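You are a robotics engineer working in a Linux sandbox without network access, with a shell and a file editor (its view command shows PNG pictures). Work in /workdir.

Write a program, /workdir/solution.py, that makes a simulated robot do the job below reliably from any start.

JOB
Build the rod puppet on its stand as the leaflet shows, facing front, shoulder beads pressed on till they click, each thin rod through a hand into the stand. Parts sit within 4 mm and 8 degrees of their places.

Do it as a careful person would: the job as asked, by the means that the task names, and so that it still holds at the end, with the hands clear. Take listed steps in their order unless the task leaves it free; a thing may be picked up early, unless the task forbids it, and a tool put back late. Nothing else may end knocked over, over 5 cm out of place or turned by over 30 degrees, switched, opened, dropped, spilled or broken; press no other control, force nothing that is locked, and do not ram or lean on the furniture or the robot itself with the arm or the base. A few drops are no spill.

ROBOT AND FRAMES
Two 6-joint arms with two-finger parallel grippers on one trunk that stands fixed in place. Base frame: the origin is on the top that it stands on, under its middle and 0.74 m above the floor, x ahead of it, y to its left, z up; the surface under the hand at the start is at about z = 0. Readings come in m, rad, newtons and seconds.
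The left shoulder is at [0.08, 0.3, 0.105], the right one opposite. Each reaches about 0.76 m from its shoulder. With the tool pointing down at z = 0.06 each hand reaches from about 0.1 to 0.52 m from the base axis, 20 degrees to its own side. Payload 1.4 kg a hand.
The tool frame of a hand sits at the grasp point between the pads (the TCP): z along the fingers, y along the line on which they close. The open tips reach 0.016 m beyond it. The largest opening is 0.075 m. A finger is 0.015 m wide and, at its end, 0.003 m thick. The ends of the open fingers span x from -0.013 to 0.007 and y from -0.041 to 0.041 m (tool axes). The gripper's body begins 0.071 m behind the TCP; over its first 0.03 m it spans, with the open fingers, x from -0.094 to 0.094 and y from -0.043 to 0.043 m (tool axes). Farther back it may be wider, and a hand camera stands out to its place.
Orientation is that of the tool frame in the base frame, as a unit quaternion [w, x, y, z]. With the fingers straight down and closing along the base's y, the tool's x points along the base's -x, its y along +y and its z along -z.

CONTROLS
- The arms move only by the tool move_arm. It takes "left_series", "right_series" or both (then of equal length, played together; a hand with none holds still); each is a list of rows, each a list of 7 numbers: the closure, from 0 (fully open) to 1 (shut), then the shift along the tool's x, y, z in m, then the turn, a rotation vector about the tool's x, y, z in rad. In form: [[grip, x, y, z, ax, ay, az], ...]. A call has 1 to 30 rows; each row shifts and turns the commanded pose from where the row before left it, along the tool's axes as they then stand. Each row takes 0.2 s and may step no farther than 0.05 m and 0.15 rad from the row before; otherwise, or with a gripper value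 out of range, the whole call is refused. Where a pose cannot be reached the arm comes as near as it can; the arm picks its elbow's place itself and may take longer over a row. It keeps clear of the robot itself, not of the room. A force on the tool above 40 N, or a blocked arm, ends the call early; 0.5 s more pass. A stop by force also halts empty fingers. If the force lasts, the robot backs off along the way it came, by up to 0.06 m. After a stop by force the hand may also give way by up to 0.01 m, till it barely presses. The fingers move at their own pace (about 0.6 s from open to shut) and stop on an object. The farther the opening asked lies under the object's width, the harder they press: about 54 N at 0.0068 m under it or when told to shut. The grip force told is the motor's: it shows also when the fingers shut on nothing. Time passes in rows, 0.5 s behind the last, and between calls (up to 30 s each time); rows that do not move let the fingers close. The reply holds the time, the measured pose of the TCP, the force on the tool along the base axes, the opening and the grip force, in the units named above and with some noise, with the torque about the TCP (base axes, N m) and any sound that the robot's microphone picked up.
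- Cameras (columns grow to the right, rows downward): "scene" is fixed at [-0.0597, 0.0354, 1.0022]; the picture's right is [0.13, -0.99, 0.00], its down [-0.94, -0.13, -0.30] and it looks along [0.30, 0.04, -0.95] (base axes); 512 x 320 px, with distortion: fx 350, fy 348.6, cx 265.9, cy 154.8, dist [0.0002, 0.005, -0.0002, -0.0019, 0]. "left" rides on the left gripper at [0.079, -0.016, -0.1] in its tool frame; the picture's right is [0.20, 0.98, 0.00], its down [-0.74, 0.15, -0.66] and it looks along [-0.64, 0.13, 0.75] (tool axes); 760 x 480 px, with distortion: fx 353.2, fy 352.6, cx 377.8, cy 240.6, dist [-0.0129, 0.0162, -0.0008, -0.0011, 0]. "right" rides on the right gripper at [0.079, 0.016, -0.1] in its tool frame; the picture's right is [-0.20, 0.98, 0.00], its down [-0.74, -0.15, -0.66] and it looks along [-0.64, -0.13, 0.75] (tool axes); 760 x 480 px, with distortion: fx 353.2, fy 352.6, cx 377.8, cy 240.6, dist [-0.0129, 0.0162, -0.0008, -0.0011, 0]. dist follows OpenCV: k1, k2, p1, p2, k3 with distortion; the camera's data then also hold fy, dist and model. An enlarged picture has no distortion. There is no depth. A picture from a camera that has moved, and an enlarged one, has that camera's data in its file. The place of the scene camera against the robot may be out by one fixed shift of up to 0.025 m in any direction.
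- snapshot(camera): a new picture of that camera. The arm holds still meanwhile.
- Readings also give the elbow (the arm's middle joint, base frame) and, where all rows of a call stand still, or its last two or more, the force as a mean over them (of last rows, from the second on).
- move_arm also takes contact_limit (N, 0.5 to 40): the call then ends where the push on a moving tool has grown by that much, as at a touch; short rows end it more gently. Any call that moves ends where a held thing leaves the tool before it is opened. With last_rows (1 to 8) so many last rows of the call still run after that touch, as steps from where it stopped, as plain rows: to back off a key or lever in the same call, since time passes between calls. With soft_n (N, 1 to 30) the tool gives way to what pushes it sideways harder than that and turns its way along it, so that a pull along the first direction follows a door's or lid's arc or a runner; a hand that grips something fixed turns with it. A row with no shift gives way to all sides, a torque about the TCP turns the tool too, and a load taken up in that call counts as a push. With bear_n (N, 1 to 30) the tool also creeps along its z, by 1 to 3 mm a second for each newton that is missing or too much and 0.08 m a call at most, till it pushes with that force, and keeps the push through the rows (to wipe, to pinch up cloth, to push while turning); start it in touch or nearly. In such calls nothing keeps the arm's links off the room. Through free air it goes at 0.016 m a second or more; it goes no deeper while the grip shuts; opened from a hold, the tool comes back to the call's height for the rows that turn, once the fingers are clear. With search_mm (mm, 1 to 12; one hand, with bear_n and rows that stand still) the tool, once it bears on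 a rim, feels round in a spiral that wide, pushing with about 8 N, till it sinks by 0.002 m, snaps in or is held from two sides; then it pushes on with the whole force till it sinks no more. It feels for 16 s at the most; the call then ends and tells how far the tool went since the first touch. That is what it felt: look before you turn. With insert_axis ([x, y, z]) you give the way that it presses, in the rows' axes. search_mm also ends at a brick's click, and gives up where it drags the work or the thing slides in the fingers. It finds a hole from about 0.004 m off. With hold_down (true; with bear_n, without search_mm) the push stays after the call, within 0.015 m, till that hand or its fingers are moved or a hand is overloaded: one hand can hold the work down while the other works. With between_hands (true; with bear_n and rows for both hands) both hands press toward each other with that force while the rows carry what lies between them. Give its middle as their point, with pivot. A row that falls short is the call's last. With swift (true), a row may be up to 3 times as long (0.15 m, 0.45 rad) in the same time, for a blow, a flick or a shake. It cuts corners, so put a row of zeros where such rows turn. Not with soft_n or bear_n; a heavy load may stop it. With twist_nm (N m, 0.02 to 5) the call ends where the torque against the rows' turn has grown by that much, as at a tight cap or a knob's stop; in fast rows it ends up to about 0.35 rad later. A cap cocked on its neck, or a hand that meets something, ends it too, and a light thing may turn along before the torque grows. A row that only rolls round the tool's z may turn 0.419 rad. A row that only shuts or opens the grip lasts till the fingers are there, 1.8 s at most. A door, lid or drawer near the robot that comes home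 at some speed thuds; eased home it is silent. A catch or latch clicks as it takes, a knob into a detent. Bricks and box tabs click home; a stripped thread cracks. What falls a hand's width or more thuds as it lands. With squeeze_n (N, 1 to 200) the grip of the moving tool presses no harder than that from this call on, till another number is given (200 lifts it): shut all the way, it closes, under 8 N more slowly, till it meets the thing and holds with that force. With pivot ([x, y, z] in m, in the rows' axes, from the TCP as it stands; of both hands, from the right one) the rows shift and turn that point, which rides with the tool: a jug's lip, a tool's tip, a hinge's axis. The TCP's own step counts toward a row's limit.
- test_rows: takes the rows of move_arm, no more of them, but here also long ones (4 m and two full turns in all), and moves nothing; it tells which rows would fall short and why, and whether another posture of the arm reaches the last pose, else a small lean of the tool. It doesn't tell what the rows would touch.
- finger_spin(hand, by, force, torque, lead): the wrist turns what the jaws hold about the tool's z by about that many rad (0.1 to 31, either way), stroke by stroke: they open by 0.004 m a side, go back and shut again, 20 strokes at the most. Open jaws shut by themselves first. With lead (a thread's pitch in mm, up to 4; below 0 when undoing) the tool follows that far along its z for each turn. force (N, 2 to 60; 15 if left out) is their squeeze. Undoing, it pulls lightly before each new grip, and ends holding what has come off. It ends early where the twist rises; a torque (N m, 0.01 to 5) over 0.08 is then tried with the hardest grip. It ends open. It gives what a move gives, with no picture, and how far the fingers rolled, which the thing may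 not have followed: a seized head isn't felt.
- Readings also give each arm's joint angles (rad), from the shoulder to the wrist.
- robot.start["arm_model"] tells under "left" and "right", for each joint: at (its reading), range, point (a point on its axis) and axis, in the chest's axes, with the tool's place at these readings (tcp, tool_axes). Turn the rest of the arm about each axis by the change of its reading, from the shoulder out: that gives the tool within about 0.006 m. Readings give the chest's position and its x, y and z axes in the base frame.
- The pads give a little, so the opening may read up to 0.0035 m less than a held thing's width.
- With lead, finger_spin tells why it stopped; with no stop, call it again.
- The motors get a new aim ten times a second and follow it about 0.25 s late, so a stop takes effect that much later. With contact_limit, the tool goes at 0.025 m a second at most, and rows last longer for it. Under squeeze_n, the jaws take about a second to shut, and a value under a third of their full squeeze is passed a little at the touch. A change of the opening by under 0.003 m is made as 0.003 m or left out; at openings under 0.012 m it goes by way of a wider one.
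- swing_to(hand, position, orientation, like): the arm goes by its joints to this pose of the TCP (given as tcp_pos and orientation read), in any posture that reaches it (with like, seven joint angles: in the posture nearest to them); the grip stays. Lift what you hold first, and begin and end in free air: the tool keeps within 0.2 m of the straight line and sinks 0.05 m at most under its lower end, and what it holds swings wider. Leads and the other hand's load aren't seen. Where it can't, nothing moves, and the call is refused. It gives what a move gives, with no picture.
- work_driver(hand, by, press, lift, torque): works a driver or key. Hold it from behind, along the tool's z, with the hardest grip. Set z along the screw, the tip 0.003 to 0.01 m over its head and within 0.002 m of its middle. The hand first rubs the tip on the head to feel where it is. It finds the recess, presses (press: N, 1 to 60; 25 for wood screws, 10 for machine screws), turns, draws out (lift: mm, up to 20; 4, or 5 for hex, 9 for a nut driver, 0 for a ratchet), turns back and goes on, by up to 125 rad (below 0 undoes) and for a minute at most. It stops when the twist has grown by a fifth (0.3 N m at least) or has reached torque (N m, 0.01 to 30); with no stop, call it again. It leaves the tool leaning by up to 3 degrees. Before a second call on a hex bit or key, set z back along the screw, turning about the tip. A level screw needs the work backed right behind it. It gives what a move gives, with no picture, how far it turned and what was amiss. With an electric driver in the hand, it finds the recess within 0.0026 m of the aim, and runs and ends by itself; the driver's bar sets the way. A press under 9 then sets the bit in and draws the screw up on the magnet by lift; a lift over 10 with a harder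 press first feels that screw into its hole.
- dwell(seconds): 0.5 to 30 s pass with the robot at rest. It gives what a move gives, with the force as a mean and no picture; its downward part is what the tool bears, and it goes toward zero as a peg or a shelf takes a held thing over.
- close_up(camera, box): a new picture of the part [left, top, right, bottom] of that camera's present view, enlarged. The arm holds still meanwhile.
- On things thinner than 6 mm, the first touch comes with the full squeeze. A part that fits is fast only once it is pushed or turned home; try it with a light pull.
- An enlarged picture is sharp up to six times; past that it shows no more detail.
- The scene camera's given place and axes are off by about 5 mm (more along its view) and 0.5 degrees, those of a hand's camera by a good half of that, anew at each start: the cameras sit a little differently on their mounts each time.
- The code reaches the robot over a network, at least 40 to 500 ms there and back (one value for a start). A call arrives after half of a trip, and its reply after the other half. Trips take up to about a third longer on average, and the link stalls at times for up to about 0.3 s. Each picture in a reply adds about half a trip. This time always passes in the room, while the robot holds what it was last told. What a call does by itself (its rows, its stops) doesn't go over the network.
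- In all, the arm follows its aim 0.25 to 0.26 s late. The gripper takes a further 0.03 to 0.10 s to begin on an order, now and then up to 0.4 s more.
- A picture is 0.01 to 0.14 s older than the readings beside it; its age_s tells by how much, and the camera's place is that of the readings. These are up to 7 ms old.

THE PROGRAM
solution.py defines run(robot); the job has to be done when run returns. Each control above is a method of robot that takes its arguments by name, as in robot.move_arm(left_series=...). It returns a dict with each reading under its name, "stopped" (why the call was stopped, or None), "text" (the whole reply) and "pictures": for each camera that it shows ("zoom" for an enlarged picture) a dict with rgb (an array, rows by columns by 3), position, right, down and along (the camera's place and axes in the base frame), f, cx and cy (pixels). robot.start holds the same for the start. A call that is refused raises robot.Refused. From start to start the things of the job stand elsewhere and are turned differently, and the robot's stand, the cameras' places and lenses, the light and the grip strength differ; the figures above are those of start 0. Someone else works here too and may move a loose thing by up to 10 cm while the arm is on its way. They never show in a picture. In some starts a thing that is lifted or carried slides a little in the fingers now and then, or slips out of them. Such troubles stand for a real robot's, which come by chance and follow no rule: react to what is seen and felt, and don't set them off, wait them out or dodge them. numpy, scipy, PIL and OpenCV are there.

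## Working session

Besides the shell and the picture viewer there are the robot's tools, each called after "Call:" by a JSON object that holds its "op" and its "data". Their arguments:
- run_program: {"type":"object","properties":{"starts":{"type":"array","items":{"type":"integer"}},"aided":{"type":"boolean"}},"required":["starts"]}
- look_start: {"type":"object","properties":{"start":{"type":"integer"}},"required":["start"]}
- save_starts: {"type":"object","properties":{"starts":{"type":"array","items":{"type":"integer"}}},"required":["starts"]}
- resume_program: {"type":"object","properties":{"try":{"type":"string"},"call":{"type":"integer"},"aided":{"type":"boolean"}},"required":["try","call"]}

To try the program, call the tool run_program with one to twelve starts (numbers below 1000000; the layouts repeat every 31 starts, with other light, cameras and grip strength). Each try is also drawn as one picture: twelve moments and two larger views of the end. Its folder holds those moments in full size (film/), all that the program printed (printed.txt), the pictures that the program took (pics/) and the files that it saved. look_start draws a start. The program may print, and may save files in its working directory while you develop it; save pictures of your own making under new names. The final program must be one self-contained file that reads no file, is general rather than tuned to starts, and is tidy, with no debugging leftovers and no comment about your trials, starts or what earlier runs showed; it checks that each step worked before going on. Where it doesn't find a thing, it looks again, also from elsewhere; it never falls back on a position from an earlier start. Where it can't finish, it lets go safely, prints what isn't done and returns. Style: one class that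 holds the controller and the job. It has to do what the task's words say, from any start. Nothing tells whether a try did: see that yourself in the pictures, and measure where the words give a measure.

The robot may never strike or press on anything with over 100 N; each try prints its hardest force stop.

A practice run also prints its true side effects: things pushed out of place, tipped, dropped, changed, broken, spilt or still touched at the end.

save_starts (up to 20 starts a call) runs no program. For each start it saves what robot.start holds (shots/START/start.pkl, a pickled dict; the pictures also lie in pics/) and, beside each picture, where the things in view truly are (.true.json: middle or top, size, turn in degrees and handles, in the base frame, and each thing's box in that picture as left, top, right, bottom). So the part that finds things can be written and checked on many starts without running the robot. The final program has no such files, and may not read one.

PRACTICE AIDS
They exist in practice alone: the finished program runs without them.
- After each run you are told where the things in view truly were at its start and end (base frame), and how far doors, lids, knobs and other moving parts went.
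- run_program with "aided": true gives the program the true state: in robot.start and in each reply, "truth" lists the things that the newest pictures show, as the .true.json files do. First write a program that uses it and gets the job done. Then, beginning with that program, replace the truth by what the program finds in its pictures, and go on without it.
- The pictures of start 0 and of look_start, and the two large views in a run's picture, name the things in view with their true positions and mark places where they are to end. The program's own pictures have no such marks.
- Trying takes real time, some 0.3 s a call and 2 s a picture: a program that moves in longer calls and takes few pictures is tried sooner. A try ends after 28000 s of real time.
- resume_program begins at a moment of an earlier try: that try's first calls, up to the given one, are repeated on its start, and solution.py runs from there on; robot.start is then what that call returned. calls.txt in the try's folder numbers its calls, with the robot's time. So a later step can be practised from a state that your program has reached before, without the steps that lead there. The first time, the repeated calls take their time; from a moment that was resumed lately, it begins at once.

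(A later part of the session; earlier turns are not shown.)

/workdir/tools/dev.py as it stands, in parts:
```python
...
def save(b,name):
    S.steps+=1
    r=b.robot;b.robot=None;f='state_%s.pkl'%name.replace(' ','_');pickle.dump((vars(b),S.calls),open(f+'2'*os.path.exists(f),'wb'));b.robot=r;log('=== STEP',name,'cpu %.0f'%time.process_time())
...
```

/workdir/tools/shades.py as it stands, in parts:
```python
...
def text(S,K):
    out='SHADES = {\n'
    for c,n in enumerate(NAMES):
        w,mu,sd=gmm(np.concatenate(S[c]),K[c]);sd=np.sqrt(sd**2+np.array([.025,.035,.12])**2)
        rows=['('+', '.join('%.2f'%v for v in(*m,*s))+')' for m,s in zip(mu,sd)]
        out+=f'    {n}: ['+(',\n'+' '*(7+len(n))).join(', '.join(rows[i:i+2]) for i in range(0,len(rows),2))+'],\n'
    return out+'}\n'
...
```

View /workdir/runs/030_start29/film.png

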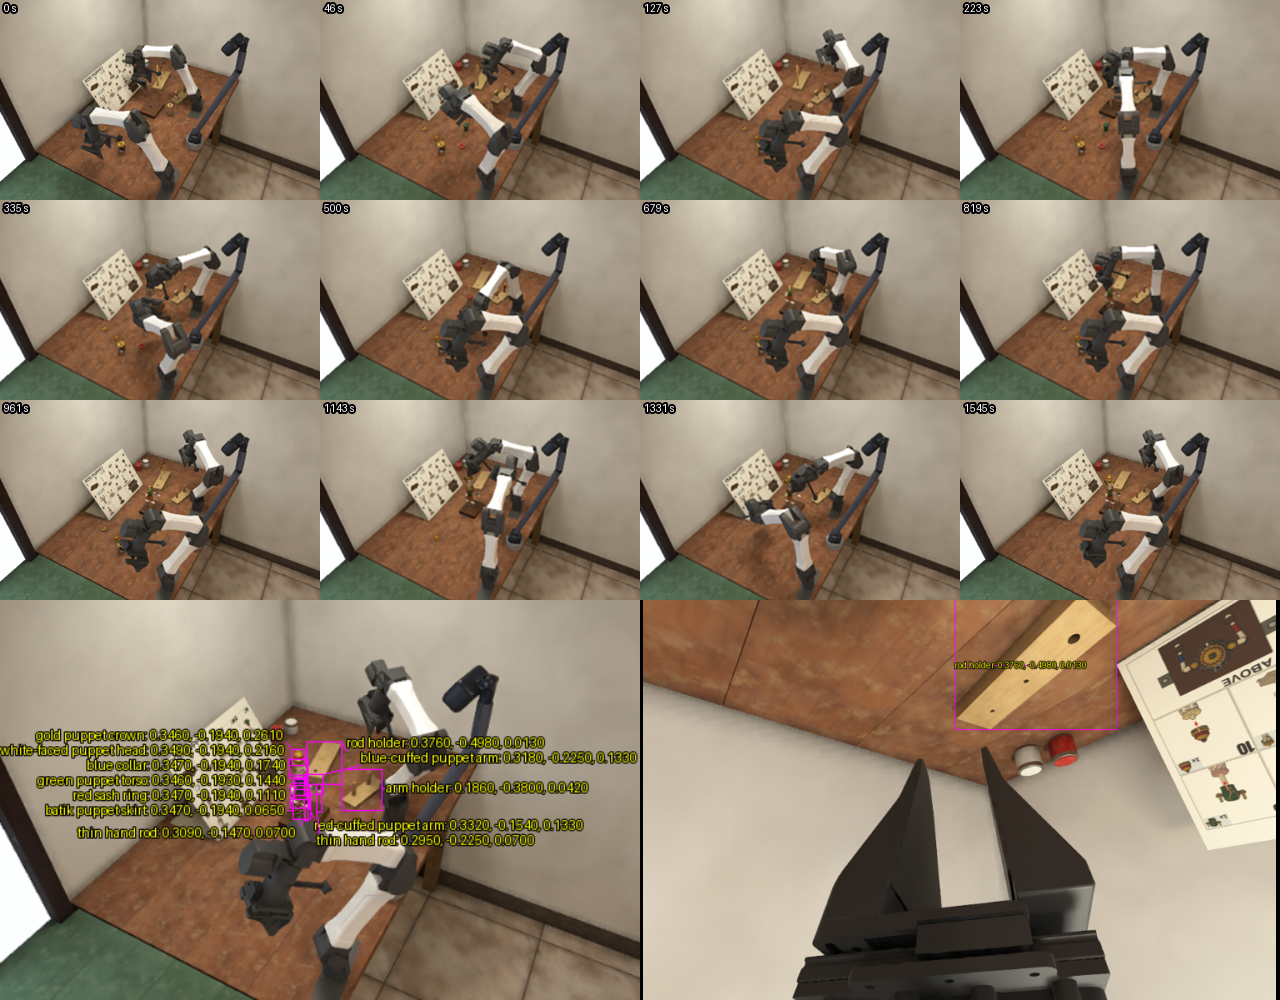

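```bash
cd /workdir && for s in 29 30 208 78 138; do ls runs/030_start$s/pics | grep -v json | tail -8 | tr '\n' ' '; echo; ls runs/030_start$s/pics | wc -l; done; grep -vE "move_arm$|swing_to$|snapshot$|close_up$" runs/030_start*/calls.txt | head -20; sed -n 420,800p src/k_job.py
```

```text
782_zoom.png 783_zoom.png 784_zoom.png 785_zoom.png 786_zoom.png 787_zoom.png 788_zoom.png 789_zoom.png 
476
839_zoom.png 840_zoom.png 841_zoom.png 842_zoom.png 843_zoom.png 844_zoom.png 845_zoom.png 848_zoom.png 
508
825_zoom.png 826_zoom.png 827_zoom.png 828_zoom.png 829_zoom.png 830_zoom.png 831_zoom.png 832_zoom.png 
510
814_zoom.png 815_zoom.png 816_zoom.png 818_zoom.png 819_zoom.png 820_zoom.png 821_zoom.png 822_zoom.png 
496
902_zoom.png 903_zoom.png 904_zoom.png 905_zoom.png 906_zoom.png 907_zoom.png 908_zoom.png 909_zoom.png 
522
        left, right = (arm.turret.pose[:3, 3] for arm in self.arms)
        for part in self.body:
            part.pose = pose(swing((0, 1, 0), left - right), (left + right) / 2) @ shift((-60, 0, 0))
        self.seek(["stand"], views)
        stand = self.things["stand"].pose
        self.room += [Record(shape=shape([], [solid]), pose=stand) for solid in SURROUNDINGS]
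        self.room.append(thing_at("leaflet", stand @ shift(LEAFLET_FOOT)))
        for arm in self.arms:
            postures = FOLDED + np.outer(np.linspace(-1.3, 1.3, 27), np.eye(6)[0])
            far = np.minimum(length(tool_at(arm, postures)[:, :2, 3] - stand[:2, 3]), 280)
            gaps = arm_clearance(arm, postures, WIDEST, self.room, 50)
            arm.rest = postures[np.argmax(far + 10 * gaps - 60 * np.abs(postures[:, 0] - 0.7 * SIDES[arm.side]))]

    def explore(self, views, hunches):
        """New views, from high up, of the places of the hunches, or else of what the views so far show least."""
        points = np.array(list(itertools.product(range(-210, 700, 30), range(-690, 700, 30), [10])), float)
        near = np.min([length(points - arm_base(side)) for side in SIDES], 0) < 560
        points = np.array(hunches) if hunches else points[near & (self.free_room(points[:, :2]) > 10)]
        others = self.around()

        def shown(view):
            lines = points - view.pose[:3, 3]
            free = hit_things(others + view.robot, view.pose[:3, 3], unit(lines))[0] > length(lines)
            return free * inside(view, project(view, points), 15) * np.minimum(view.f / length(lines), 1.2) ** 2

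        need = np.exp(-sum(map(shown, views), np.zeros(len(points))))
        tallest = 70 if "main rod" in self.things else 180
        unknown = [Record(shape=shape([], [box((rear, 900), (-900, 900), (0, top), GREY)]), pose=np.eye(4))
                   for rear, top in ((130, tallest), (-400, 70))]
        choices = []
        for point in self.chance.choice(points, 6, p=need / need.sum()):
            arm = self.arms[int(point[1] < self.chance.normal(0, 150))]
            for joints in viewpoints(arm, point, self.obstacles(arm) + unknown, 3, self.chance)[:60:3]:
                view = self.outlook(arm.side, [joints if a is arm else a.joints for a in self.arms], point, 100).order[0]
                choices.append((need @ shown(view), arm, joints))
        if not (arm := self.visit(choices, unknown)):
            return []
        view = self.snapshot(arm)
        if view.located:
            extend_map(self.chart, view, 0.6)
        return [view] + [self.enlarge(view, project(view, hunch), 2) for hunch in hunches]

    def seek(self, names, views):
        """Finds the things, looking closer and from elsewhere for as long as some are missing."""
        checked = []
        for turn in range(14):
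            fits = {name: self.find(name, views) for name in names}
            names = [name for name in names if name not in self.things]
            if not names:
                return
            hunches = [middle_of(fits[name]) for name in names if fits[name] and fits[name].merit > 0.08]
            hunches += [self.last_seen[name] * [1, 1, 0] + 15 * UP for name in names if name in self.last_seen]
            hunches = [hunch for hunch in hunches if turn % 3 < 2 and sum(length(hunch - c) < 20 for c in checked) < 2]
            checked += hunches[:1]
            views += self.explore(views, hunches[:1])
        raise Setback("not found: " + ", ".join(names))

    def face_torso(self, views):
        """Settles which side of the torso is its front."""
        torso = self.things["torso"]
        mark, middle = chest_mark(torso, views, self.around()), middle_of(torso)

        def merit(arm, joints):
            line = (tool_at(arm, joints) @ arm.mount)[:3, 3] - middle
            free = hit_things(self.obstacles(arm, torso), middle, unit([line]))[0][0] > length(line)
            return free * min(abs(unit(line) @ torso.pose[:3, 0]), 0.8) - length(line) / 2000

        for _ in range(6):
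            if abs(mark) > 1.2:
                break
            if scout := self.visit([(merit(arm, joints), arm, joints) for arm in self.arms
                                    for joints in viewpoints(arm, middle, self.obstacles(arm), 1, self.chance)[:60]]):
                view = self.snapshot(scout)
                view = self.enlarge(view, project(view, middle), 2.5)
                align(view, [torso], self.around())
                mark += chest_mark(torso, [view], self.around())
        if mark < 0:
            torso.pose = torso.pose @ upright(0, 0, np.pi)

    def forget(self, thing):
        """Strikes a thing from what is known. A holder and the parts in it go together."""
        names = {name for name, known in self.things.items() if known is thing}
        for holder, parts in HOLDERS.items():
            group = {holder} | self.stored & set(parts)
            names |= group if names & group else set()
        self.last_seen.update({name: middle_of(self.things.pop(name)) for name in names})
        self.built = [name for name in self.built if name not in names]

    def look_in_seat(self, name):
        """Sees whether a part that has left the fingers has ended up on the puppet."""
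        self.things[name] = thing_at(STEPS[name].kind, self.seat_of(name))
        self.built.append(name)
        try:
            self.check_seat(name)
        except Missing as missing:
            self.forget(missing.thing)

    def take_stock(self):
        """Looks whether the loose things are still where they were, and finds those that are not."""
        scene = self.add_robot(self.view_of("scene", self.robot.snapshot(camera="scene")["pictures"]["scene"]))
        scene.pose, scene.error = self.scene.pose, self.scene.error
        names = [name for name in [*HOLDERS, *LOOSE_PARTS, *ROD_HOLES, *POSTS] if name not in [*self.stored, *self.built]]
        for thing in [self.things[name] for name in names if name in self.things]:
            if bare_share(thing, scene, self.around()) > 0.5:
                view, others = self.enlarge(scene, project(scene, middle_of(thing)), 3.5), self.around(thing)
                if bare_share(thing, view, others) > 0.5 and try_pose(thing.kind, thing.pose, [view], others).merit < 0.15:
                    self.forget(thing)
        for name in self.lifted - set(self.things):
            if length((self.last_seen[name] - self.seat_of(name)[:3, 3])[:2]) < 50:
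                self.look_in_seat(name)
        if missing := [name for name in names if name not in self.things]:
            views = self.scan_table() + [self.snapshot(arm) for arm in self.arms]
            self.seek(missing, views)
            if "torso" in missing:
                self.face_torso(views)
        self.park()

    # ------------------------------------------------------------ planning

    def slot_of(self, name):
        """The pose in which its holder bears a part."""
        return self.things[HOLDER_OF[name]].pose @ shift(HOLDERS[HOLDER_OF[name]][name])

    def seat_of(self, name):
        """The pose in which a part sits when it is home. Until the collar is on, the arms go by the torso's heading."""
        step, stand = STEPS[name], self.things["stand"].pose
        frame, yaw = self.things[step.parent].pose @ shift(step.seat), yaw_of(stand)
        if name in HAND_HOLES:
            facing = stand if "collar" in self.built else turned_to(stand, yaw_of(frame))
            x, y, _ = apply(facing, HAND_HOLES[name]) - frame[:3, 3]
            yaw = np.arctan2(y, x) - np.arctan2(HAND_RING[1] * np.sign(step.seat[1]), HAND_RING[0])
        return turned_to(frame, yaw)

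    def fitting_strokes(self, arm, name, grips, stride=15):
        """For each grip: the cost of fitting a part with it, the part's yaw, and how far above its seat to let go."""
        step, seat, others = STEPS[name], self.seat_of(name), self.obstacles(arm, self.things[name])
        turns = [0] if step.kind in ROUND else np.arange(-45 + stride, 106 - stride, stride) if name in POSTS else np.arange(-180, 180, stride)
        turns = np.radians(turns) * (np.sign(step.seat[1]) or 1)
        drops = np.array([0, 3, 6, 10, 16, 24] if step.depth > 80 else [0])
        options = [best_strokes(arm, step.kind, [seat @ upright(0, 0, turn, drop) for turn in turns], grips,
                                entry_height(name) + HOVER - drop, others, step.kind == "bead") for drop in drops]
        extra = np.add.outer(0.4 * drops, 2.5 * (turns != 0) + 0.5 * np.abs(turns))
        costs = np.concatenate([option.costs for option in options]) + extra.reshape(-1, 1) + grips.cost
        poses = np.concatenate([option.poses for option in options])[costs.argmin(0), np.arange(len(grips))]
        return Record(costs=costs.min(0), drops=drops[costs.argmin(0) // len(turns)], yaws=list(map(yaw_of, poses)))

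    def table_strokes(self, arm, thing, frames, grips):
        return best_strokes(arm, thing.kind, frames, grips, approach_height(thing.kind), self.obstacles(arm, thing))

    def free_spots(self, name):
        """Poses in which a part could rest freely on the table, mostly within both arms' reach. An upright part stays so."""
        thing, places = self.things[name], self.chance.uniform((120, -450), (520, 450), (600, 2))
        spans = np.array([length(places - arm_base(side)[:2]) for side in SIDES])
        merit = np.minimum(self.free_room(places), 90) - 0.2 * np.maximum(spans.max(0) - 400, 0)
        merit[(self.free_room(places) < max(thing.shape.radius, 50)) | (spans.min(0) < 170)] = -np.inf
        spots = [thing.pose[:2, 3]] if thing.pose[2, 3] < 3 and is_upright(thing.pose) else []
        while len(spots) < 12 and np.isfinite(merit.max()):
            spots.append(places[merit.argmax()])
            merit[length(places - spots[-1]) < 60] = -np.inf
        rests = ways_of_resting(name, not is_upright(thing.pose))
        return np.array([upright(*spot, yaw) @ rest for spot in spots for rest in rests
                         for yaw in np.radians(np.arange(0, 360, 360 if thing.kind in ROUND and is_upright(rest) else 30))])

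    def plan(self, name):
        """How to take a part for fitting or, where that would be awkward, how to make it easier first."""
        thing, daring, plans = self.things[name], self.arms[0].daring, []
        grips = grips_of(thing.kind, is_upright(thing.pose), leaning=2 * (daring > 0) + (daring > 12))
        takes = [self.table_strokes(arm, thing, [thing.pose], grips) for arm in self.arms]
        fits = [2 * self.fitting_strokes(arm, name, grips).costs for arm in self.arms]
        for arm, take, costs in zip(self.arms, takes, fits):
            k = np.argmin(take.costs[0] + costs)
            plans.append(plan_of(take.costs[0, k] + costs[k], arm, name, grips[k], take.poses[0, k]))

        def costs_from(frames):
            options = [(arm, np.argsort(costs)[:40 if name in POSTS else 12], costs) for arm, costs in zip(self.arms, fits)]
            return DETOUR + np.min([(self.table_strokes(arm, thing, frames, grips[good]).costs + costs[good]).min(1)
                                    for arm, good, costs in options], 0)

        def costs_with_torso_at(frames):
            heading, costs = yaw_of(self.things["torso"].pose), []
            for frame in frames:
                self.note_heading("torso", yaw_of(frame))
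                costs.append(np.min([take.costs[0] + 2 * self.fitting_strokes(arm, name, grips).costs
                                     for arm, take in zip(self.arms, takes)]))
            self.note_heading("torso", heading)
            return DETOUR + np.array(costs)

        least = min(plan.cost for plan in plans)
        if least > np.min(fits) + 3 + DETOUR:
            if name not in self.stored:
                plans += self.moving_plans(name, grips, takes, costs_from)
            elif name in POSTS:
                plans += self.turning_plans(name, thing.pose, (np.pi, -np.pi), costs_from)
        if least > 6 + DETOUR and STEPS[name].parent == "torso":
            plans += self.turning_plans("torso", self.things["torso"].pose, (1.1, -1.1), costs_with_torso_at)
        if daring == MOST_DARING and all(np.isinf(plan.cost) for plan in plans):
            raise Missing(thing, "cannot be taken where it seems to be")
        return self.cheapest(plans, f"no arm can take the {name}")

    def moving_plans(self, name, grips, takes, onward):
        """Plans to put a part elsewhere on the table, given the strokes that take it and the onward costs of its poses."""
        thing, spots, plans = self.things[name], self.free_spots(name), []
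        rest = onward(spots)
        best = [m for standing in (True, False) for m in [m for m in np.argsort(rest) if is_upright(spots[m]) == standing][:24]]
        spots, rest = spots[best], rest[best]
        for arm, take in zip(self.arms, takes):
            good = np.argsort(take.costs[0] + grips.cost)[:8 if thing.kind in ROUND else 60]
            put = self.table_strokes(arm, thing, spots, grips[good])
            costs = take.costs[0, good] + grips.cost[good] + put.costs + rest[:, None]
            m, k = np.unravel_index(costs.argmin(), costs.shape)
            plans.append(plan_of(costs[m, k], arm, name, grips[good[k]], take.poses[0, good[k]], spot=put.poses[m, k]))
        return plans

    def turning_plans(self, name, seat, ways_round, onward):
        """Plans to turn a part on its seat, by a bead if it bears one, as far as pays given the onward costs of its poses."""
        part, plans = self.things[name], []
        beads = [n for n in self.built if STEPS[n].kind == "bead" and STEPS[n].parent == name]
        for whole in ways_round:
            turns = np.linspace(0, whole, 2 + int(abs(whole) / 0.3))
            moves = np.array([seat @ upright(0, 0, turn) @ invert(part.pose) for turn in turns])
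            rest = onward(moves @ part.pose)
            for arm, handle in itertools.product(self.arms, beads or [name]):
                thing = self.things[handle]
                grips, rise = grips_of(thing.kind, lifting=False), approach_height(thing.kind) + (part.pose - seat)[2, 3]
                strokes = best_strokes(arm, thing.kind, moves @ thing.pose, grips, rise, self.obstacles(arm, thing))
                costs = (np.maximum.accumulate(strokes.costs) + grips.cost + rest[:, None])[1:]
                m, k = np.unravel_index(costs.argmin(), costs.shape)
                start = invert(moves[0]) @ strokes.poses[0, k]
                turn = Record(name=name, path=moves[1:m + 2] @ start, heading=yaw_of(part.pose) + turns[m + 1])
                plans.append(plan_of(costs[m, k], arm, handle, grips[k], start, turn=turn))
        return plans

    def plan_turn(self, name):
        """How to take a fitted part so as to right it and turn it towards its proper heading."""
        part, seat = self.things[name], self.seat_of(name)
        angle = 0 if part.kind in ROUND else yaw_of(invert(part.pose) @ seat)
        ways_round = [angle, angle - 2 * np.pi * np.sign(angle)][:1 + (abs(angle) > 2.4)]

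        def onward(frames):
            left = np.abs([yaw_of(invert(frame) @ seat) for frame in frames]) * (part.kind not in ROUND)
            return 4 * left + 3 * (left > 0.01)

        plans = self.turning_plans(name, turned_to(seat, yaw_of(part.pose)), ways_round, onward)
        return self.cheapest(plans, f"no arm can turn the {name}")

    def plan_press(self, name):
        """How to take a bead that sits loosely on its pin, so as to press it home."""
        grips, plans = grips_of("bead"), []
        for arm in self.arms:
            strokes = self.fitting_strokes(arm, name, grips)
            k = strokes.costs.argmin()
            plans.append(plan_of(strokes.costs[k], arm, name, grips[k], turned_to(self.seat_of(name), strokes.yaws[k])))
        return self.cheapest(plans, f"no arm can press the {name}")

    def cheapest(self, plans, trouble):
        """The best of the plans. Where none will do, later plans may leave smaller margins."""
        plan = min(plans, key=lambda plan: plan.cost)
        if np.isinf(plan.cost):
            for arm in self.arms:
                arm.daring = min(arm.daring + 4, MOST_DARING)
            raise Setback(trouble)
        return plan

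    # ------------------------------------------------------------ handling

    def inspect(self, arm, thing, spot, slide):
        """Sees with the hand's own camera, unless others hide it, exactly where a thing is that has a spot below the hand."""
        point, others, trials = apply(thing.pose, spot), self.around(thing), []
        view = self.snapshot(arm)
        views = [self.enlarge(view, project(view, point), 1.8)]
        if len(visible_edges(thing, views[0], others).points) < 20:
            return
        about, tip = invert(thing.pose) @ shift(point), 0.05 if thing.pose[2, 3] < 3 else 0.7
        for wider in (1, 2.5):
            shifts = wider * np.hypot((slide, slide, 0), view.error)
            seen = thing_at(thing.kind, thing.pose, doubt_of(shifts, (tip, tip, 2 + slide * wider), about))
            fit([seen], views, others)
            seen.merit = seen.support * colour_match(seen, views, others) - 0.02 * (wider - 1)
            trials.append(seen)
            if seen.merit > 0.5:
                break
        seen = max(trials, key=lambda trial: trial.merit)
        if seen.merit < 0.15:
            arm.shunned.append(arm.joints)
            raise Missing(thing, "is not where it was")
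        error = (point - apply(seen.pose, spot)) * UP
        thing.pose = shift(error) @ seen.pose
        self.correct(arm, error)

    def pick(self, plan):
        """Closes a hand on a part."""
        thing, arm, tool = self.things[plan.name], plan.arm, plan.grip.tool
        thing.pose, pads = plan.start, apply(tool, PAD)
        arm.width = plan.grip.width
        self.open_to(arm, opening_for(arm, arm.width))
        self.travel(arm, joints_for(arm, shift(approach_height(thing.kind) * UP) @ thing.pose @ tool))
        self.inspect(arm, thing, pads, 2.5)
        self.creep(arm, shift(0.7 * approach_height(thing.kind) * UP) @ thing.pose @ tool, (2, 2.5, 3))
        self.glide(arm, shift(8 * UP) @ thing.pose @ tool, 3)
        self.inspect(arm, thing, pads, 1)
        if not self.creep(arm, thing.pose @ tool, (1.1, 1.1, 2, 2.5, 3)):
            arm.shunned.append(arm.joints)
            raise Setback(f"the {arm.side} hand does not get to the {plan.name}")
        self.open_to(arm, 0)
        if not max(arm.width - 7, 2) < arm.opening < arm.width + 5:
            raise Missing(thing, "is not between the fingers")
        grip = invert(arm.tool) @ thing.pose @ shift(pads)
        squared = swing(grip[:3, 2], grip[:3, 2] * [1, 0, 1]) @ grip[:3, :3]
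        arm.held, arm.attempts = thing, 0
        arm.grip = arm.first_grip = pose(squared, grip[:3, 3] * [1, 0, 1]) @ shift(-pads)

    def lift(self, arm, name):
        """Lifts the part just taken. If its holder has jammed on it and comes along, both go down again."""
        low, height, stored = arm.tool, approach_height(arm.held.kind), name in self.stored
        self.stored, self.lifted, self.clicked = self.stored - {name}, self.lifted | {name}, False
        for rise in (12, 24, height):
            self.glide(arm, shift(rise * UP) @ low, learning=0)
        self.check_grip(arm)
        if stored and self.holder_follows(arm, name):
            self.glide(arm, low, 3, 0)
            self.stored.add(name)
            self.let_go(arm, height)
            raise Setback(f"the {name} sticks in its holder")

    def holder_follows(self, arm, name):
        """Whether the hand's camera shows the held part's holder hanging from it rather than resting on the table."""
        holder, views, merits = self.things[HOLDER_OF[name]], [self.view_load(arm)], []
        others, slot = self.around(holder), self.slot_of(name)
        for rise, tip in ((np.zeros(3), 0.05), ((arm.held.pose - slot)[:3, 3], 3)):
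            seen = thing_at(holder.kind, shift(rise) @ holder.pose, doubt_of(2, (tip, tip, 3), invert(holder.pose) @ slot))
            fit([seen], views, others)
            merits.append(seen.support * colour_match(seen, views, others))
        return merits[1] > max(merits[0], 0.37)

    def check_grip(self, arm):
        if arm.opening < max(arm.width - 12, 2):
            thing, arm.held = arm.held, None
            raise Missing(thing, "has slipped out of the fingers")

    def fit_held(self, arm, views, slide, partners=()):
        """Fits the held thing, and those it is to meet, to the views, allowing that it has slid in the fingers."""
        thing, movers, pads = arm.held, [*partners, arm.held], invert(arm.grip) @ shift(PAD)
        thing.pose = arm.tool @ pose(arm.first_grip[:3, :3], PAD) @ shift(-pads[:3, 3])
        priors, results, shown = [(mover.pose, mover.doubt) for mover in movers], [], 1
        for slip, swivel, price in ((0, 1.5, 0), (3, 6, 0.05), (8, 15, 0.1)):
            for mover, prior in zip(movers, priors):
                mover.pose, mover.doubt = prior
            thing.doubt = (doubt_of((slide + slip, slide, slide + slip), (0.7, swivel, 0.7), pads)
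                           + doubt_of(0, (0, 0, 3 + swivel)))
            fit(movers, views, self.around())
            shown = max(shown, thing.shown)
            thing.support *= min(1.4 * thing.shown / shown, 1)
            results.append((thing.support - price, slip, [dict(vars(mover)) for mover in movers]))
            if results[-1][0] > (0.45 if slip else 0.75):
                break
        _, slid, states = max(results, key=lambda result: result[0])
        for mover, state in zip(movers, states):
            vars(mover).update(state)
        if thing.support < 0.2:
            raise Setback(f"the {thing.kind} is not seen in the hand")
        if slid:
            arm.first_grip = invert(arm.tool) @ thing.pose

    def look_at_load(self, arm):
        self.check_grip(arm)
        self.fit_held(arm, [self.view_load(arm)], 1.5)
        arm.grip = invert(arm.tool) @ arm.held.pose

    def view_load(self, arm):
        return self.enlarge(*self.outlook(arm.side, [a.joints for a in self.arms], apply(arm.tool, PAD) - 15 * UP, 60).order)

    def carry(self, arm, frame, height, pace=5.0, learning=0.3):
        """Moves the held thing to a height on a frame's axis. Gives where its foot then is in that frame."""
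        self.glide(arm, frame @ shift(height * UP) @ invert(arm.grip), pace, learning)
        self.check_grip(arm)
        return apply(invert(frame), arm.held.pose[:3, 3])

    def let_go(self, arm, rise):
        arm.held, low = None, arm.tool
        self.open_to(arm, opening_for(arm, arm.width))
        self.glide(arm, shift(min(rise, 15) * UP) @ low)
```

```bash
cd /workdir && sed -n 800,1150p src/k_job.py
```

```text
        self.glide(arm, shift(min(rise, 15) * UP) @ low)
        self.glide(arm, shift(rise * UP) @ low, 10)

    def set_down(self, arm, spot):
        """Sets the held thing down on the table."""
        thing, height = arm.held, approach_height(arm.held.kind)
        self.travel(arm, joints_for(arm, shift(height * UP) @ spot @ invert(arm.grip)))
        self.snapshot(arm)
        self.look_at_load(arm)
        self.carry(arm, shift(6 * UP) @ spot, 0, 8)
        self.carry(arm, shift(-2 * UP) @ spot, 0, 2.5, 0)
        thing.pose = shift((thing.pose - spot)[:3, 3] * [1, 1, 0]) @ spot
        self.let_go(arm, height)
        self.inspect(arm, thing, thing.shape.middle, 2.5)

    def put_back(self, arm):
        """Puts the held part into its holder or, if it has none, stands it on the table."""
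        thing, grips = arm.held, present_grips(arm)
        name = next(name for name, known in self.things.items() if known is thing)
        strokes = self.table_strokes(arm, thing, self.slot_of(name) @ SPINS if name in HOLDER_OF else self.free_spots(name), grips)
        options = [Record(cost=cost, spot=spot) for cost, spot in zip((strokes.costs + grips.cost).flat, strokes.poses.reshape(-1, 4, 4))]
        spot = self.cheapest(options, f"the {name} cannot be put back").spot
        if name not in HOLDER_OF:
            return self.set_down(arm, spot)
        holder, depth = HOLDER_OF[name], 12 if name in POSTS else 20
        self.travel(arm, joints_for(arm, shift((depth + HOVER) * UP) @ spot @ invert(arm.grip)))
        self.lower(arm, self.engage(arm, holder, HOLDERS[holder][name] + depth * UP, yaw_of(spot), depth), depth)
        thing.pose = spot
        self.stored.add(name)
        self.let_go(arm, depth + HOVER)

    def note_heading(self, name, yaw):
        """Notes that a part sits in its place with this heading; what it bears has turned with it."""
        thing = self.things[name]
        change, thing.pose = yaw - yaw_of(thing.pose), turned_to(self.seat_of(name), yaw)
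        for child in self.built:
            if STEPS[child].parent == name:
                self.note_heading(child, yaw_of(self.things[child].pose) + change)

    def try_fitted(self, name, views, frame, doubt):
        """A part of the puppet as the views show it near a pose, with its merit."""
        riders = [self.things[n] for n in self.built if STEPS[n].parent == name == "torso"]
        seen = thing_at("beaded torso" if len(riders) == 4 else STEPS[name].kind, frame, doubt)
        others = self.around(self.things[name], *riders)
        fit([seen], views, others)
        seen.merit = seen.support * colour_match(seen, views, others)
        return seen

    def line_up(self, name, views):
        """Shifts the views to suit the stand or a fitted part. Sees how far that part, and what bears it, has turned."""
        thing = self.things[name]
        if name in POSTS:
            self.line_up("torso", views)
        if name in STEPS and thing.kind not in ROUND:
            for view in views:
                align(view, [self.things[n] for n in self.built if n in (*COLUMN, STEPS[name].parent)], self.around())
            seen = self.try_fitted(name, views, thing.pose, doubt_of((1, 1, 0.5), (1, 1, 10)))
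            if seen.support > 0.3 and seen.doubt[5, 5] < 0.04 ** 2:
                self.note_heading(name, yaw_of(seen.pose))
        for view in views:
            align(view, [thing], self.around())

    def measure(self, arm, name, mouth, depth, wanted):
        """Sees the held thing against the mouth (a point of the named thing) that it is to enter. Gives the frame there."""
        parent, thing = self.things[name], arm.held
        path = joints_for(arm, np.array([shift(-down * UP) @ arm.tool for down in np.linspace(0, depth + HOVER, 4)]))
        swept = [part for joints in path[joint_room(path) > -0.5] for part in arm_things(arm, joints, WIDEST)]
        spots = [(parent, apply(parent.pose, mouth), 18), (thing, thing.pose[:3, 3], foot_radius(thing.kind) + 16)]
        views = self.observe(spots, 55, wanted, [self.other(arm)], swept)
        self.line_up(name, views)
        known = parent.pose
        try:
            parent.doubt = doubt_of(0.3, 0.1) if name == "stand" else doubt_of((1, 1, 0.4), (0.7, 0.7, 3), shift(mouth))
            self.fit_held(arm, views, 3, [parent])
            seen = parent.pose @ shift(mouth)
        finally:
            parent.pose = known
        if parent.support < 0.2:
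            raise Setback(f"the {name} is not seen")
        frame = pose(seen[:3, :3], apply(known, mouth))
        thing.pose, pads = frame @ invert(seen) @ thing.pose, apply(invert(arm.grip), PAD)
        error = apply(thing.pose, pads) - apply(arm.tool, PAD)
        arm.grip = invert(shift(error) @ arm.tool) @ thing.pose
        self.correct(arm, error)
        return frame

    def engage(self, arm, name, mouth, yaw, depth):
        """Brings the held thing's foot a little way into, or onto, the named thing's mouth. Gives the frame there."""
        misses = 0
        for _ in range(12):
            frame = turned_to(self.measure(arm, name, mouth, depth, 0.62 * 0.8 ** misses), yaw)
            foot = apply(invert(frame), arm.held.pose[:3, 3])
            if foot[2] < -3.7 and length(foot[:2]) < 1.5:
                return frame
            if not 2 < foot[2] < 12 or length(foot[:2]) > 5:
                if foot[2] < 2:
                    self.glide(arm, shift((6 - foot[2]) * UP) @ arm.tool)
                self.carry(arm, frame, 8)
                continue
            frame = frame @ shift(0.7 * spiral(misses - 1))
            for _ in range(4):
                foot = self.carry(arm, frame, 3, 2.5)
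                if length(foot[:2]) < 0.7 and foot[2] < 6:
                    break
            if self.enter(arm, frame, foot[2]):
                return frame
            misses += 1
            self.carry(arm, frame, 7, learning=0)
        raise Setback(f"the {arm.held.kind} does not go onto the {name}")

    def enter(self, arm, frame, height):
        """Lowers the held thing in short steps, which press only lightly. Tells whether it got past the mouth."""
        stalls = 0
        while height > -3.7 and stalls < 2:
            before, height = height, self.carry(arm, frame, min(height - 3.5, -2), 2, 0)[2]
            stalls += before - height < 1.2
        return height <= -3.7

    def lower(self, arm, frame, depth):
        """Slides the held thing down a frame's axis, trying other slants where it sticks. Gives the depth reached."""
        reached, slant, stalls = apply(invert(frame), arm.held.pose[:3, 3])[2], np.eye(4), 0
        while reached > 1 - depth and stalls < 3 + abs(depth) // 15:
            before, aim = reached, max(reached - 14, -depth - 2)
            reached = aim + self.carry(arm, frame @ shift(aim * UP) @ slant, 0, 5, 0)[2]
            if before - reached > 0.3 * (before - aim):
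                continue
            if reached < 3.5 - depth:
                break
            stalls += 1
            slant = pose(rotation(0.02 * spiral(stalls - 1)))
            self.carry(arm, frame @ shift((reached + 3) * UP) @ slant, 0, 5, 0)
        return -reached

    def press(self, arm, frame, depth):
        """Presses the held bead down, harder and harder, until it clicks. Tells whether it did.

        The push slants a little towards the main rod, so that the puppet does not lean away from it."""
        inward = unit((self.things["stand"].pose - frame)[:3, 3] * [1, 1, 0])
        home = joints_for(arm, shift(inward) @ frame @ shift(-depth * UP) @ invert(arm.grip))
        if joint_room(home) < -0.02:
            raise Setback(f"the {arm.side} arm does not reach that far")
        lean = (0.1 * inward - UP) @ point_slopes(arm, home, arm.grip[:3, 3])[:3] / STIFFNESS
        start = home + joint_lags(arm, home)[0]
        with contextlib.suppress(Setback):
            for force in range(4, 37, 4):
                self.play(arm, np.linspace(arm.command, start + force * lean, 3)[1:], slack=1)
                if self.clicked or length(apply(invert(frame), arm.held.pose[:3, 3])[:2]) > 5 + 0.35 * force:
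                    break
        with contextlib.suppress(Setback):
            self.play(arm, np.linspace(arm.command, start, 6)[1:])
        if not self.clicked:
            arm.shunned.append(arm.joints)
        return self.clicked

    def thread(self, arm, name, yaw):
        """Passes the held thin rod through the puppet's hand, and leads both to just above the hole in the stand."""
        step = STEPS[name]
        ring = HAND_RING * [1, np.sign(step.seat[1]), 1]
        self.lower(arm, self.engage(arm, step.above, ring, yaw, entry_height(name)), 18)
        foot = apply(invert(self.measure(arm, step.above, ring, entry_height(name), 1.5)), arm.held.pose[:3, 3])
        if foot[2] > -8 or length(foot[:2]) > 6:
            raise Setback(f"the {name} has not gone through the hand")
        self.lower(arm, turned_to(self.seat_of(name), yaw), -step.depth - 11)
        self.note_heading(step.above, yaw_of(self.seat_of(step.above)))

    def mount(self, arm, name):
        """Puts the held part in its place on the puppet."""
        step = STEPS[name]
        self.look_at_load(arm)
        stroke = self.fitting_strokes(arm, name, present_grips(arm), 3)
        options = [Record(cost=cost, yaw=yaw, drop=drop) for cost, yaw, drop in zip(stroke.costs, stroke.yaws, stroke.drops)]
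        best = self.cheapest(options, f"the {name} cannot be fitted as it is held")
        yaw, drop = best.yaw, best.drop
        above = turned_to(self.seat_of(name), yaw) @ shift((entry_height(name) + HOVER) * UP)
        self.travel(arm, joints_for(arm, above @ invert(arm.grip)))
        self.check_grip(arm)
        if step.kind == "thin rod":
            self.thread(arm, name, yaw)
        self.send_home(arm, name, yaw, drop)

    def send_home(self, arm, name, yaw, drop=0):
        """Slides or presses the held part down to its seat, or to a drop above that, and lets go.

        A bead that does not click is left on its pin, as pulling it off could lift the whole puppet."""
        step = STEPS[name]
        for last in (False, False, True):
            frame = self.engage(arm, step.parent, step.seat + step.depth * UP, yaw, step.depth)
            if step.kind == "bead":
                if last or self.press(arm, frame, step.depth):
                    break
            elif self.lower(arm, frame, step.depth - drop) > 8:
                break
        else:
            raise Setback(f"the {name} does not go home")
        self.note_heading(name, yaw_of(arm.held.pose))
        self.built.append(name)
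        self.let_go(arm, step.depth - drop + HOVER)

    def check_seat(self, name):
        """Sees how a fitted part sits, and notes that: its heading, and whether it leans or has stuck on its way."""
        step, thing = STEPS[name], self.things[name]
        thing.pose = seat = turned_to(self.seat_of(name), yaw_of(thing.pose))
        slim = step.kind == "thin rod"
        point, reach = apply(seat, 110 * UP) if slim else middle_of(thing), max(0.6 * height_of(step.kind), 55)
        for wanted in (0.8, 0.4, 0.2):
            views = self.observe([(part, point, 0.8 * reach) for part in (thing, self.things[step.above])], reach, wanted, self.arms)
            for view in views:
                align(view, [self.things[n] for n in ("stand", *self.built)], self.around())
            self.line_up(step.above, views)
            best = None
            for height in np.arange(0, step.depth + 4, 6):
                trial = self.try_fitted(name, views, seat @ shift(height * UP), doubt_of((0.7, 0.7, 2), (1 + slim, 1 + slim, 10)))
                trial.merit -= 0.08 * (height > 0)
                best = trial if not best or trial.merit > best.merit else best
                if best.merit > 0.45:
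                    break
            height = (best.pose - seat)[2, 3]
            if best.merit > 0.2 and (height < 3 or wanted < 0.8):
                self.note_heading(name, yaw_of(best.pose))
                if slim:
                    thing.pose = pose(swing(UP, apply(best.pose, 115 * UP) - seat[:3, 3]), seat[:3, 3])
                thing.pose = thing.pose @ shift(height * (height >= 3 and step.kind != "bead") * UP)
                return
        raise Missing(thing, "does not sit in its place")

    def turn(self, plan, height=0):
        """Leads a part along its plan's path, this high above it, then down onto its seat, and lets go."""
        arm, turn = plan.arm, plan.turn
        self.pick(plan)
        path = shift(apply(arm.held.pose - plan.start, apply(plan.grip.tool, PAD))) @ turn.path
        for frame in [*path, path[-1]]:
            self.carry(arm, frame, height + 0.5, 5)
        if height > 2:
            self.lower(arm, path[-1] @ shift(height * UP), height)
        if turn.name in self.built:
            self.note_heading(turn.name, turn.heading)
        self.let_go(arm, approach_height(arm.held.kind) + height)

    def settle(self, name):
        """Presses, turns, rights and lowers a fitted part until it sits as it should. Tells whether that was needed."""
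        thing = self.things[name]
        for attempt in range(6):
            self.check_seat(name)
            off, loose = invert(self.seat_of(name)) @ thing.pose, thing.kind == "bead" and not self.clicked
            turned = 0 if thing.kind in ROUND else abs(yaw_of(off)) / (0.2 if name in POSTS else 0.06)
            if max(turned, length(off[:2, 2]) / 0.032) < 1 + 0.2 * attempt and off[2, 3] < 3 + attempt and not loose:
                return attempt > 0
            self.park()
            if loose:
                plan = self.plan_press(name)
                self.pick(plan)
                self.built.remove(name)
                self.send_home(plan.arm, name, yaw_of(plan.start))
            else:
                self.turn(self.plan_turn(name), off[2, 3])
        raise Setback(f"the {name} does not sit as it should")

    def fetch(self, name):
        """Takes a part up or, if no arm could then fit it, does something that makes this easier."""
        self.park()
        self.take_stock()
        if name in self.built:
            return
        plan = self.plan(name)
        if plan.turn:
            return self.turn(plan)
        self.pick(plan)
        self.lift(plan.arm, name)
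        if plan.spot is not None:
            self.set_down(plan.arm, plan.spot)

    def add_part(self, name):
        """Does whatever a part still needs in order to sit in its place."""
        for _ in range(6):
            if name in self.built:
                return self.settle(name)
            if not any(arm.held for arm in self.arms):
                self.fetch(name)
            for arm in self.arms:
                arm.attempts += 1
                if arm.held and arm.attempts % 4:
                    self.mount(arm, name)
                elif arm.held:
                    arm.shunned.append(arm.joints)
                    self.put_back(arm)
        raise Setback(f"no arm gets hold of the {name} in a way that suits")

    def recover(self, setback):
        """Gets the hands clear after a setback. A loose part stays in the hand that holds it."""
        if isinstance(setback, Missing):
            self.forget(setback.thing)
        for arm in self.arms:
            with contextlib.suppress(Setback):
                if any(arm.held is self.things.get(name, False) for name in [*self.built, *self.stored]):
                    arm.held = None
                if not arm.held and arm.closure == 1:
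                    self.open_to(arm, opening_for(arm, arm.width))
                if joint_room(arm.joints) < -0.3:
                    self.regain(arm, arm.rest)
                self.withdraw(arm)

    def persist(self, action, *arguments):
        """Takes up an action again after each setback, a few times."""
        for _ in range(14):
            try:
                return action(*arguments)
            except Setback as setback:
                self.recover(setback)
                self.park()
        return action(*arguments)

    def look_around(self):
        views = self.survey()
        self.lay_out_room(views)
        self.seek([*HOLDERS, *LOOSE_PARTS], views)
        self.face_torso(views)

    def build(self):
        for name in STEPS:
            for arm in self.arms:
                arm.daring = arm.stops = 0
            if name in ("collar", "first thin rod"):
                self.persist(self.settle, "torso")
            if name not in self.built:
                self.persist(self.add_part, name)
        for _ in range(3):
            if not any([self.persist(self.add_part, name) for name in ("first thin rod", "second thin rod", "head", "crown")]):
                break

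    def clear_hands(self):
        """Puts back whatever a hand still holds, and takes both hands away from the work."""
        for arm in self.arms:
            if arm.held:
                self.put_back(arm)
        self.park()

    def run(self):
        try:
            self.look_around()
            self.build()
        except Exception as trouble:
            print(f"Not finished: {trouble}. Not fitted:", ", ".join(n for n in STEPS if n not in self.built) or "nothing")
            self.recover(trouble)
        with contextlib.suppress(Setback):
            self.persist(self.clear_hands)


def run(robot):
    PuppetBuilder(robot).run()
```

```bash
cd /workdir && cat > tools/lastz.py <<'P'
import sys,glob,re
from PIL import Image,ImageDraw
n=int(sys.argv[1]); runs=sys.argv[2:]
W,H=380,240
im=Image.new('RGB',(W*n,H*len(runs)))
for r,run in enumerate(runs):
    fs=sorted(glob.glob(f'/workdir/runs/{run}/pics/*_zoom.png'),key=lambda f:int(re.findall(r'(\d+)_zoom',f)[0]))[-2*n::2]
    for c,f in enumerate(fs):
        t=Image.open(f).convert('RGB').resize((W,H)); ImageDraw.Draw(t).text((3,3),run+' '+f.split('/')[-1],fill=(255,255,0)); im.paste(t,(c*W,r*H))
im.save('/workdir/tmp/m.jpg',quality=88)
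P
python tools/lastz.py 4 030_start29 030_start30 030_start208 030_start78 030_start138
```

```text
(no output)
```

View /workdir/tmp/m.jpg

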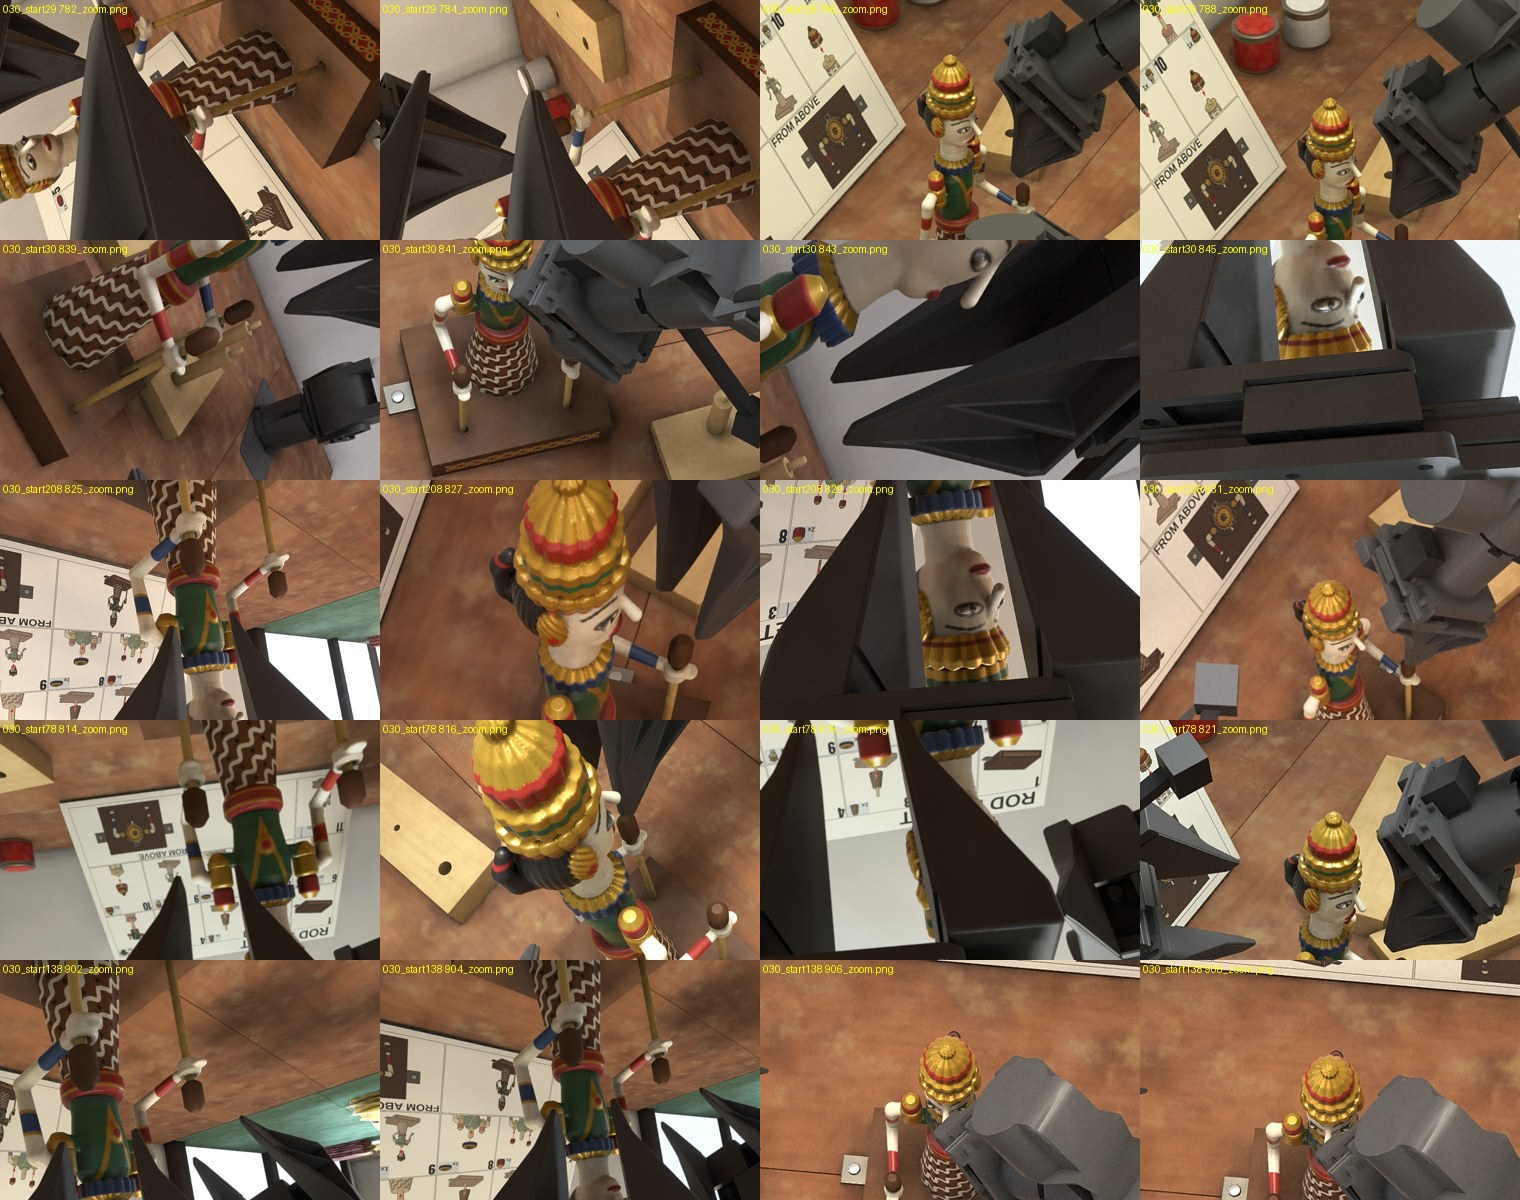

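```bash
cd /workdir && cat > tools/lastz2.py <<'P'
import sys,glob,re
from PIL import Image,ImageDraw
run=sys.argv[1]; a,b,s=map(int,sys.argv[2:5])
W,H=304,192
fs=sorted(glob.glob(f'/workdir/runs/{run}/pics/*_zoom.png'),key=lambda f:int(re.findall(r'(\d+)_zoom',f)[0]))[a:b or None:s]
n=5
im=Image.new('RGB',(W*n,H*((len(fs)+n-1)//n)))
for c,f in enumerate(fs):
    t=Image.open(f).convert('RGB').resize((W,H)); ImageDraw.Draw(t).text((3,3),run+' '+f.split('/')[-1],fill=(255,255,0)); im.paste(t,(c%n*W,c//n*H))
im.save(sys.argv[5],quality=88)
P
python tools/lastz2.py 030_start208 -53 -8 3 tmp/m1.jpg; python tools/lastz2.py 030_start138 -53 -8 3 tmp/m2.jpg; python -c "
from PIL import Image
a,b=Image.open('/workdir/tmp/m1.jpg'),Image.open('/workdir/tmp/m2.jpg')
m=Image.new('RGB',(a.width,a.height+b.height)); m.paste(a,(0,0)); m.paste(b,(0,a.height)); m.save('/workdir/tmp/m.jpg',quality=88)"
```

```text
(no output)
```

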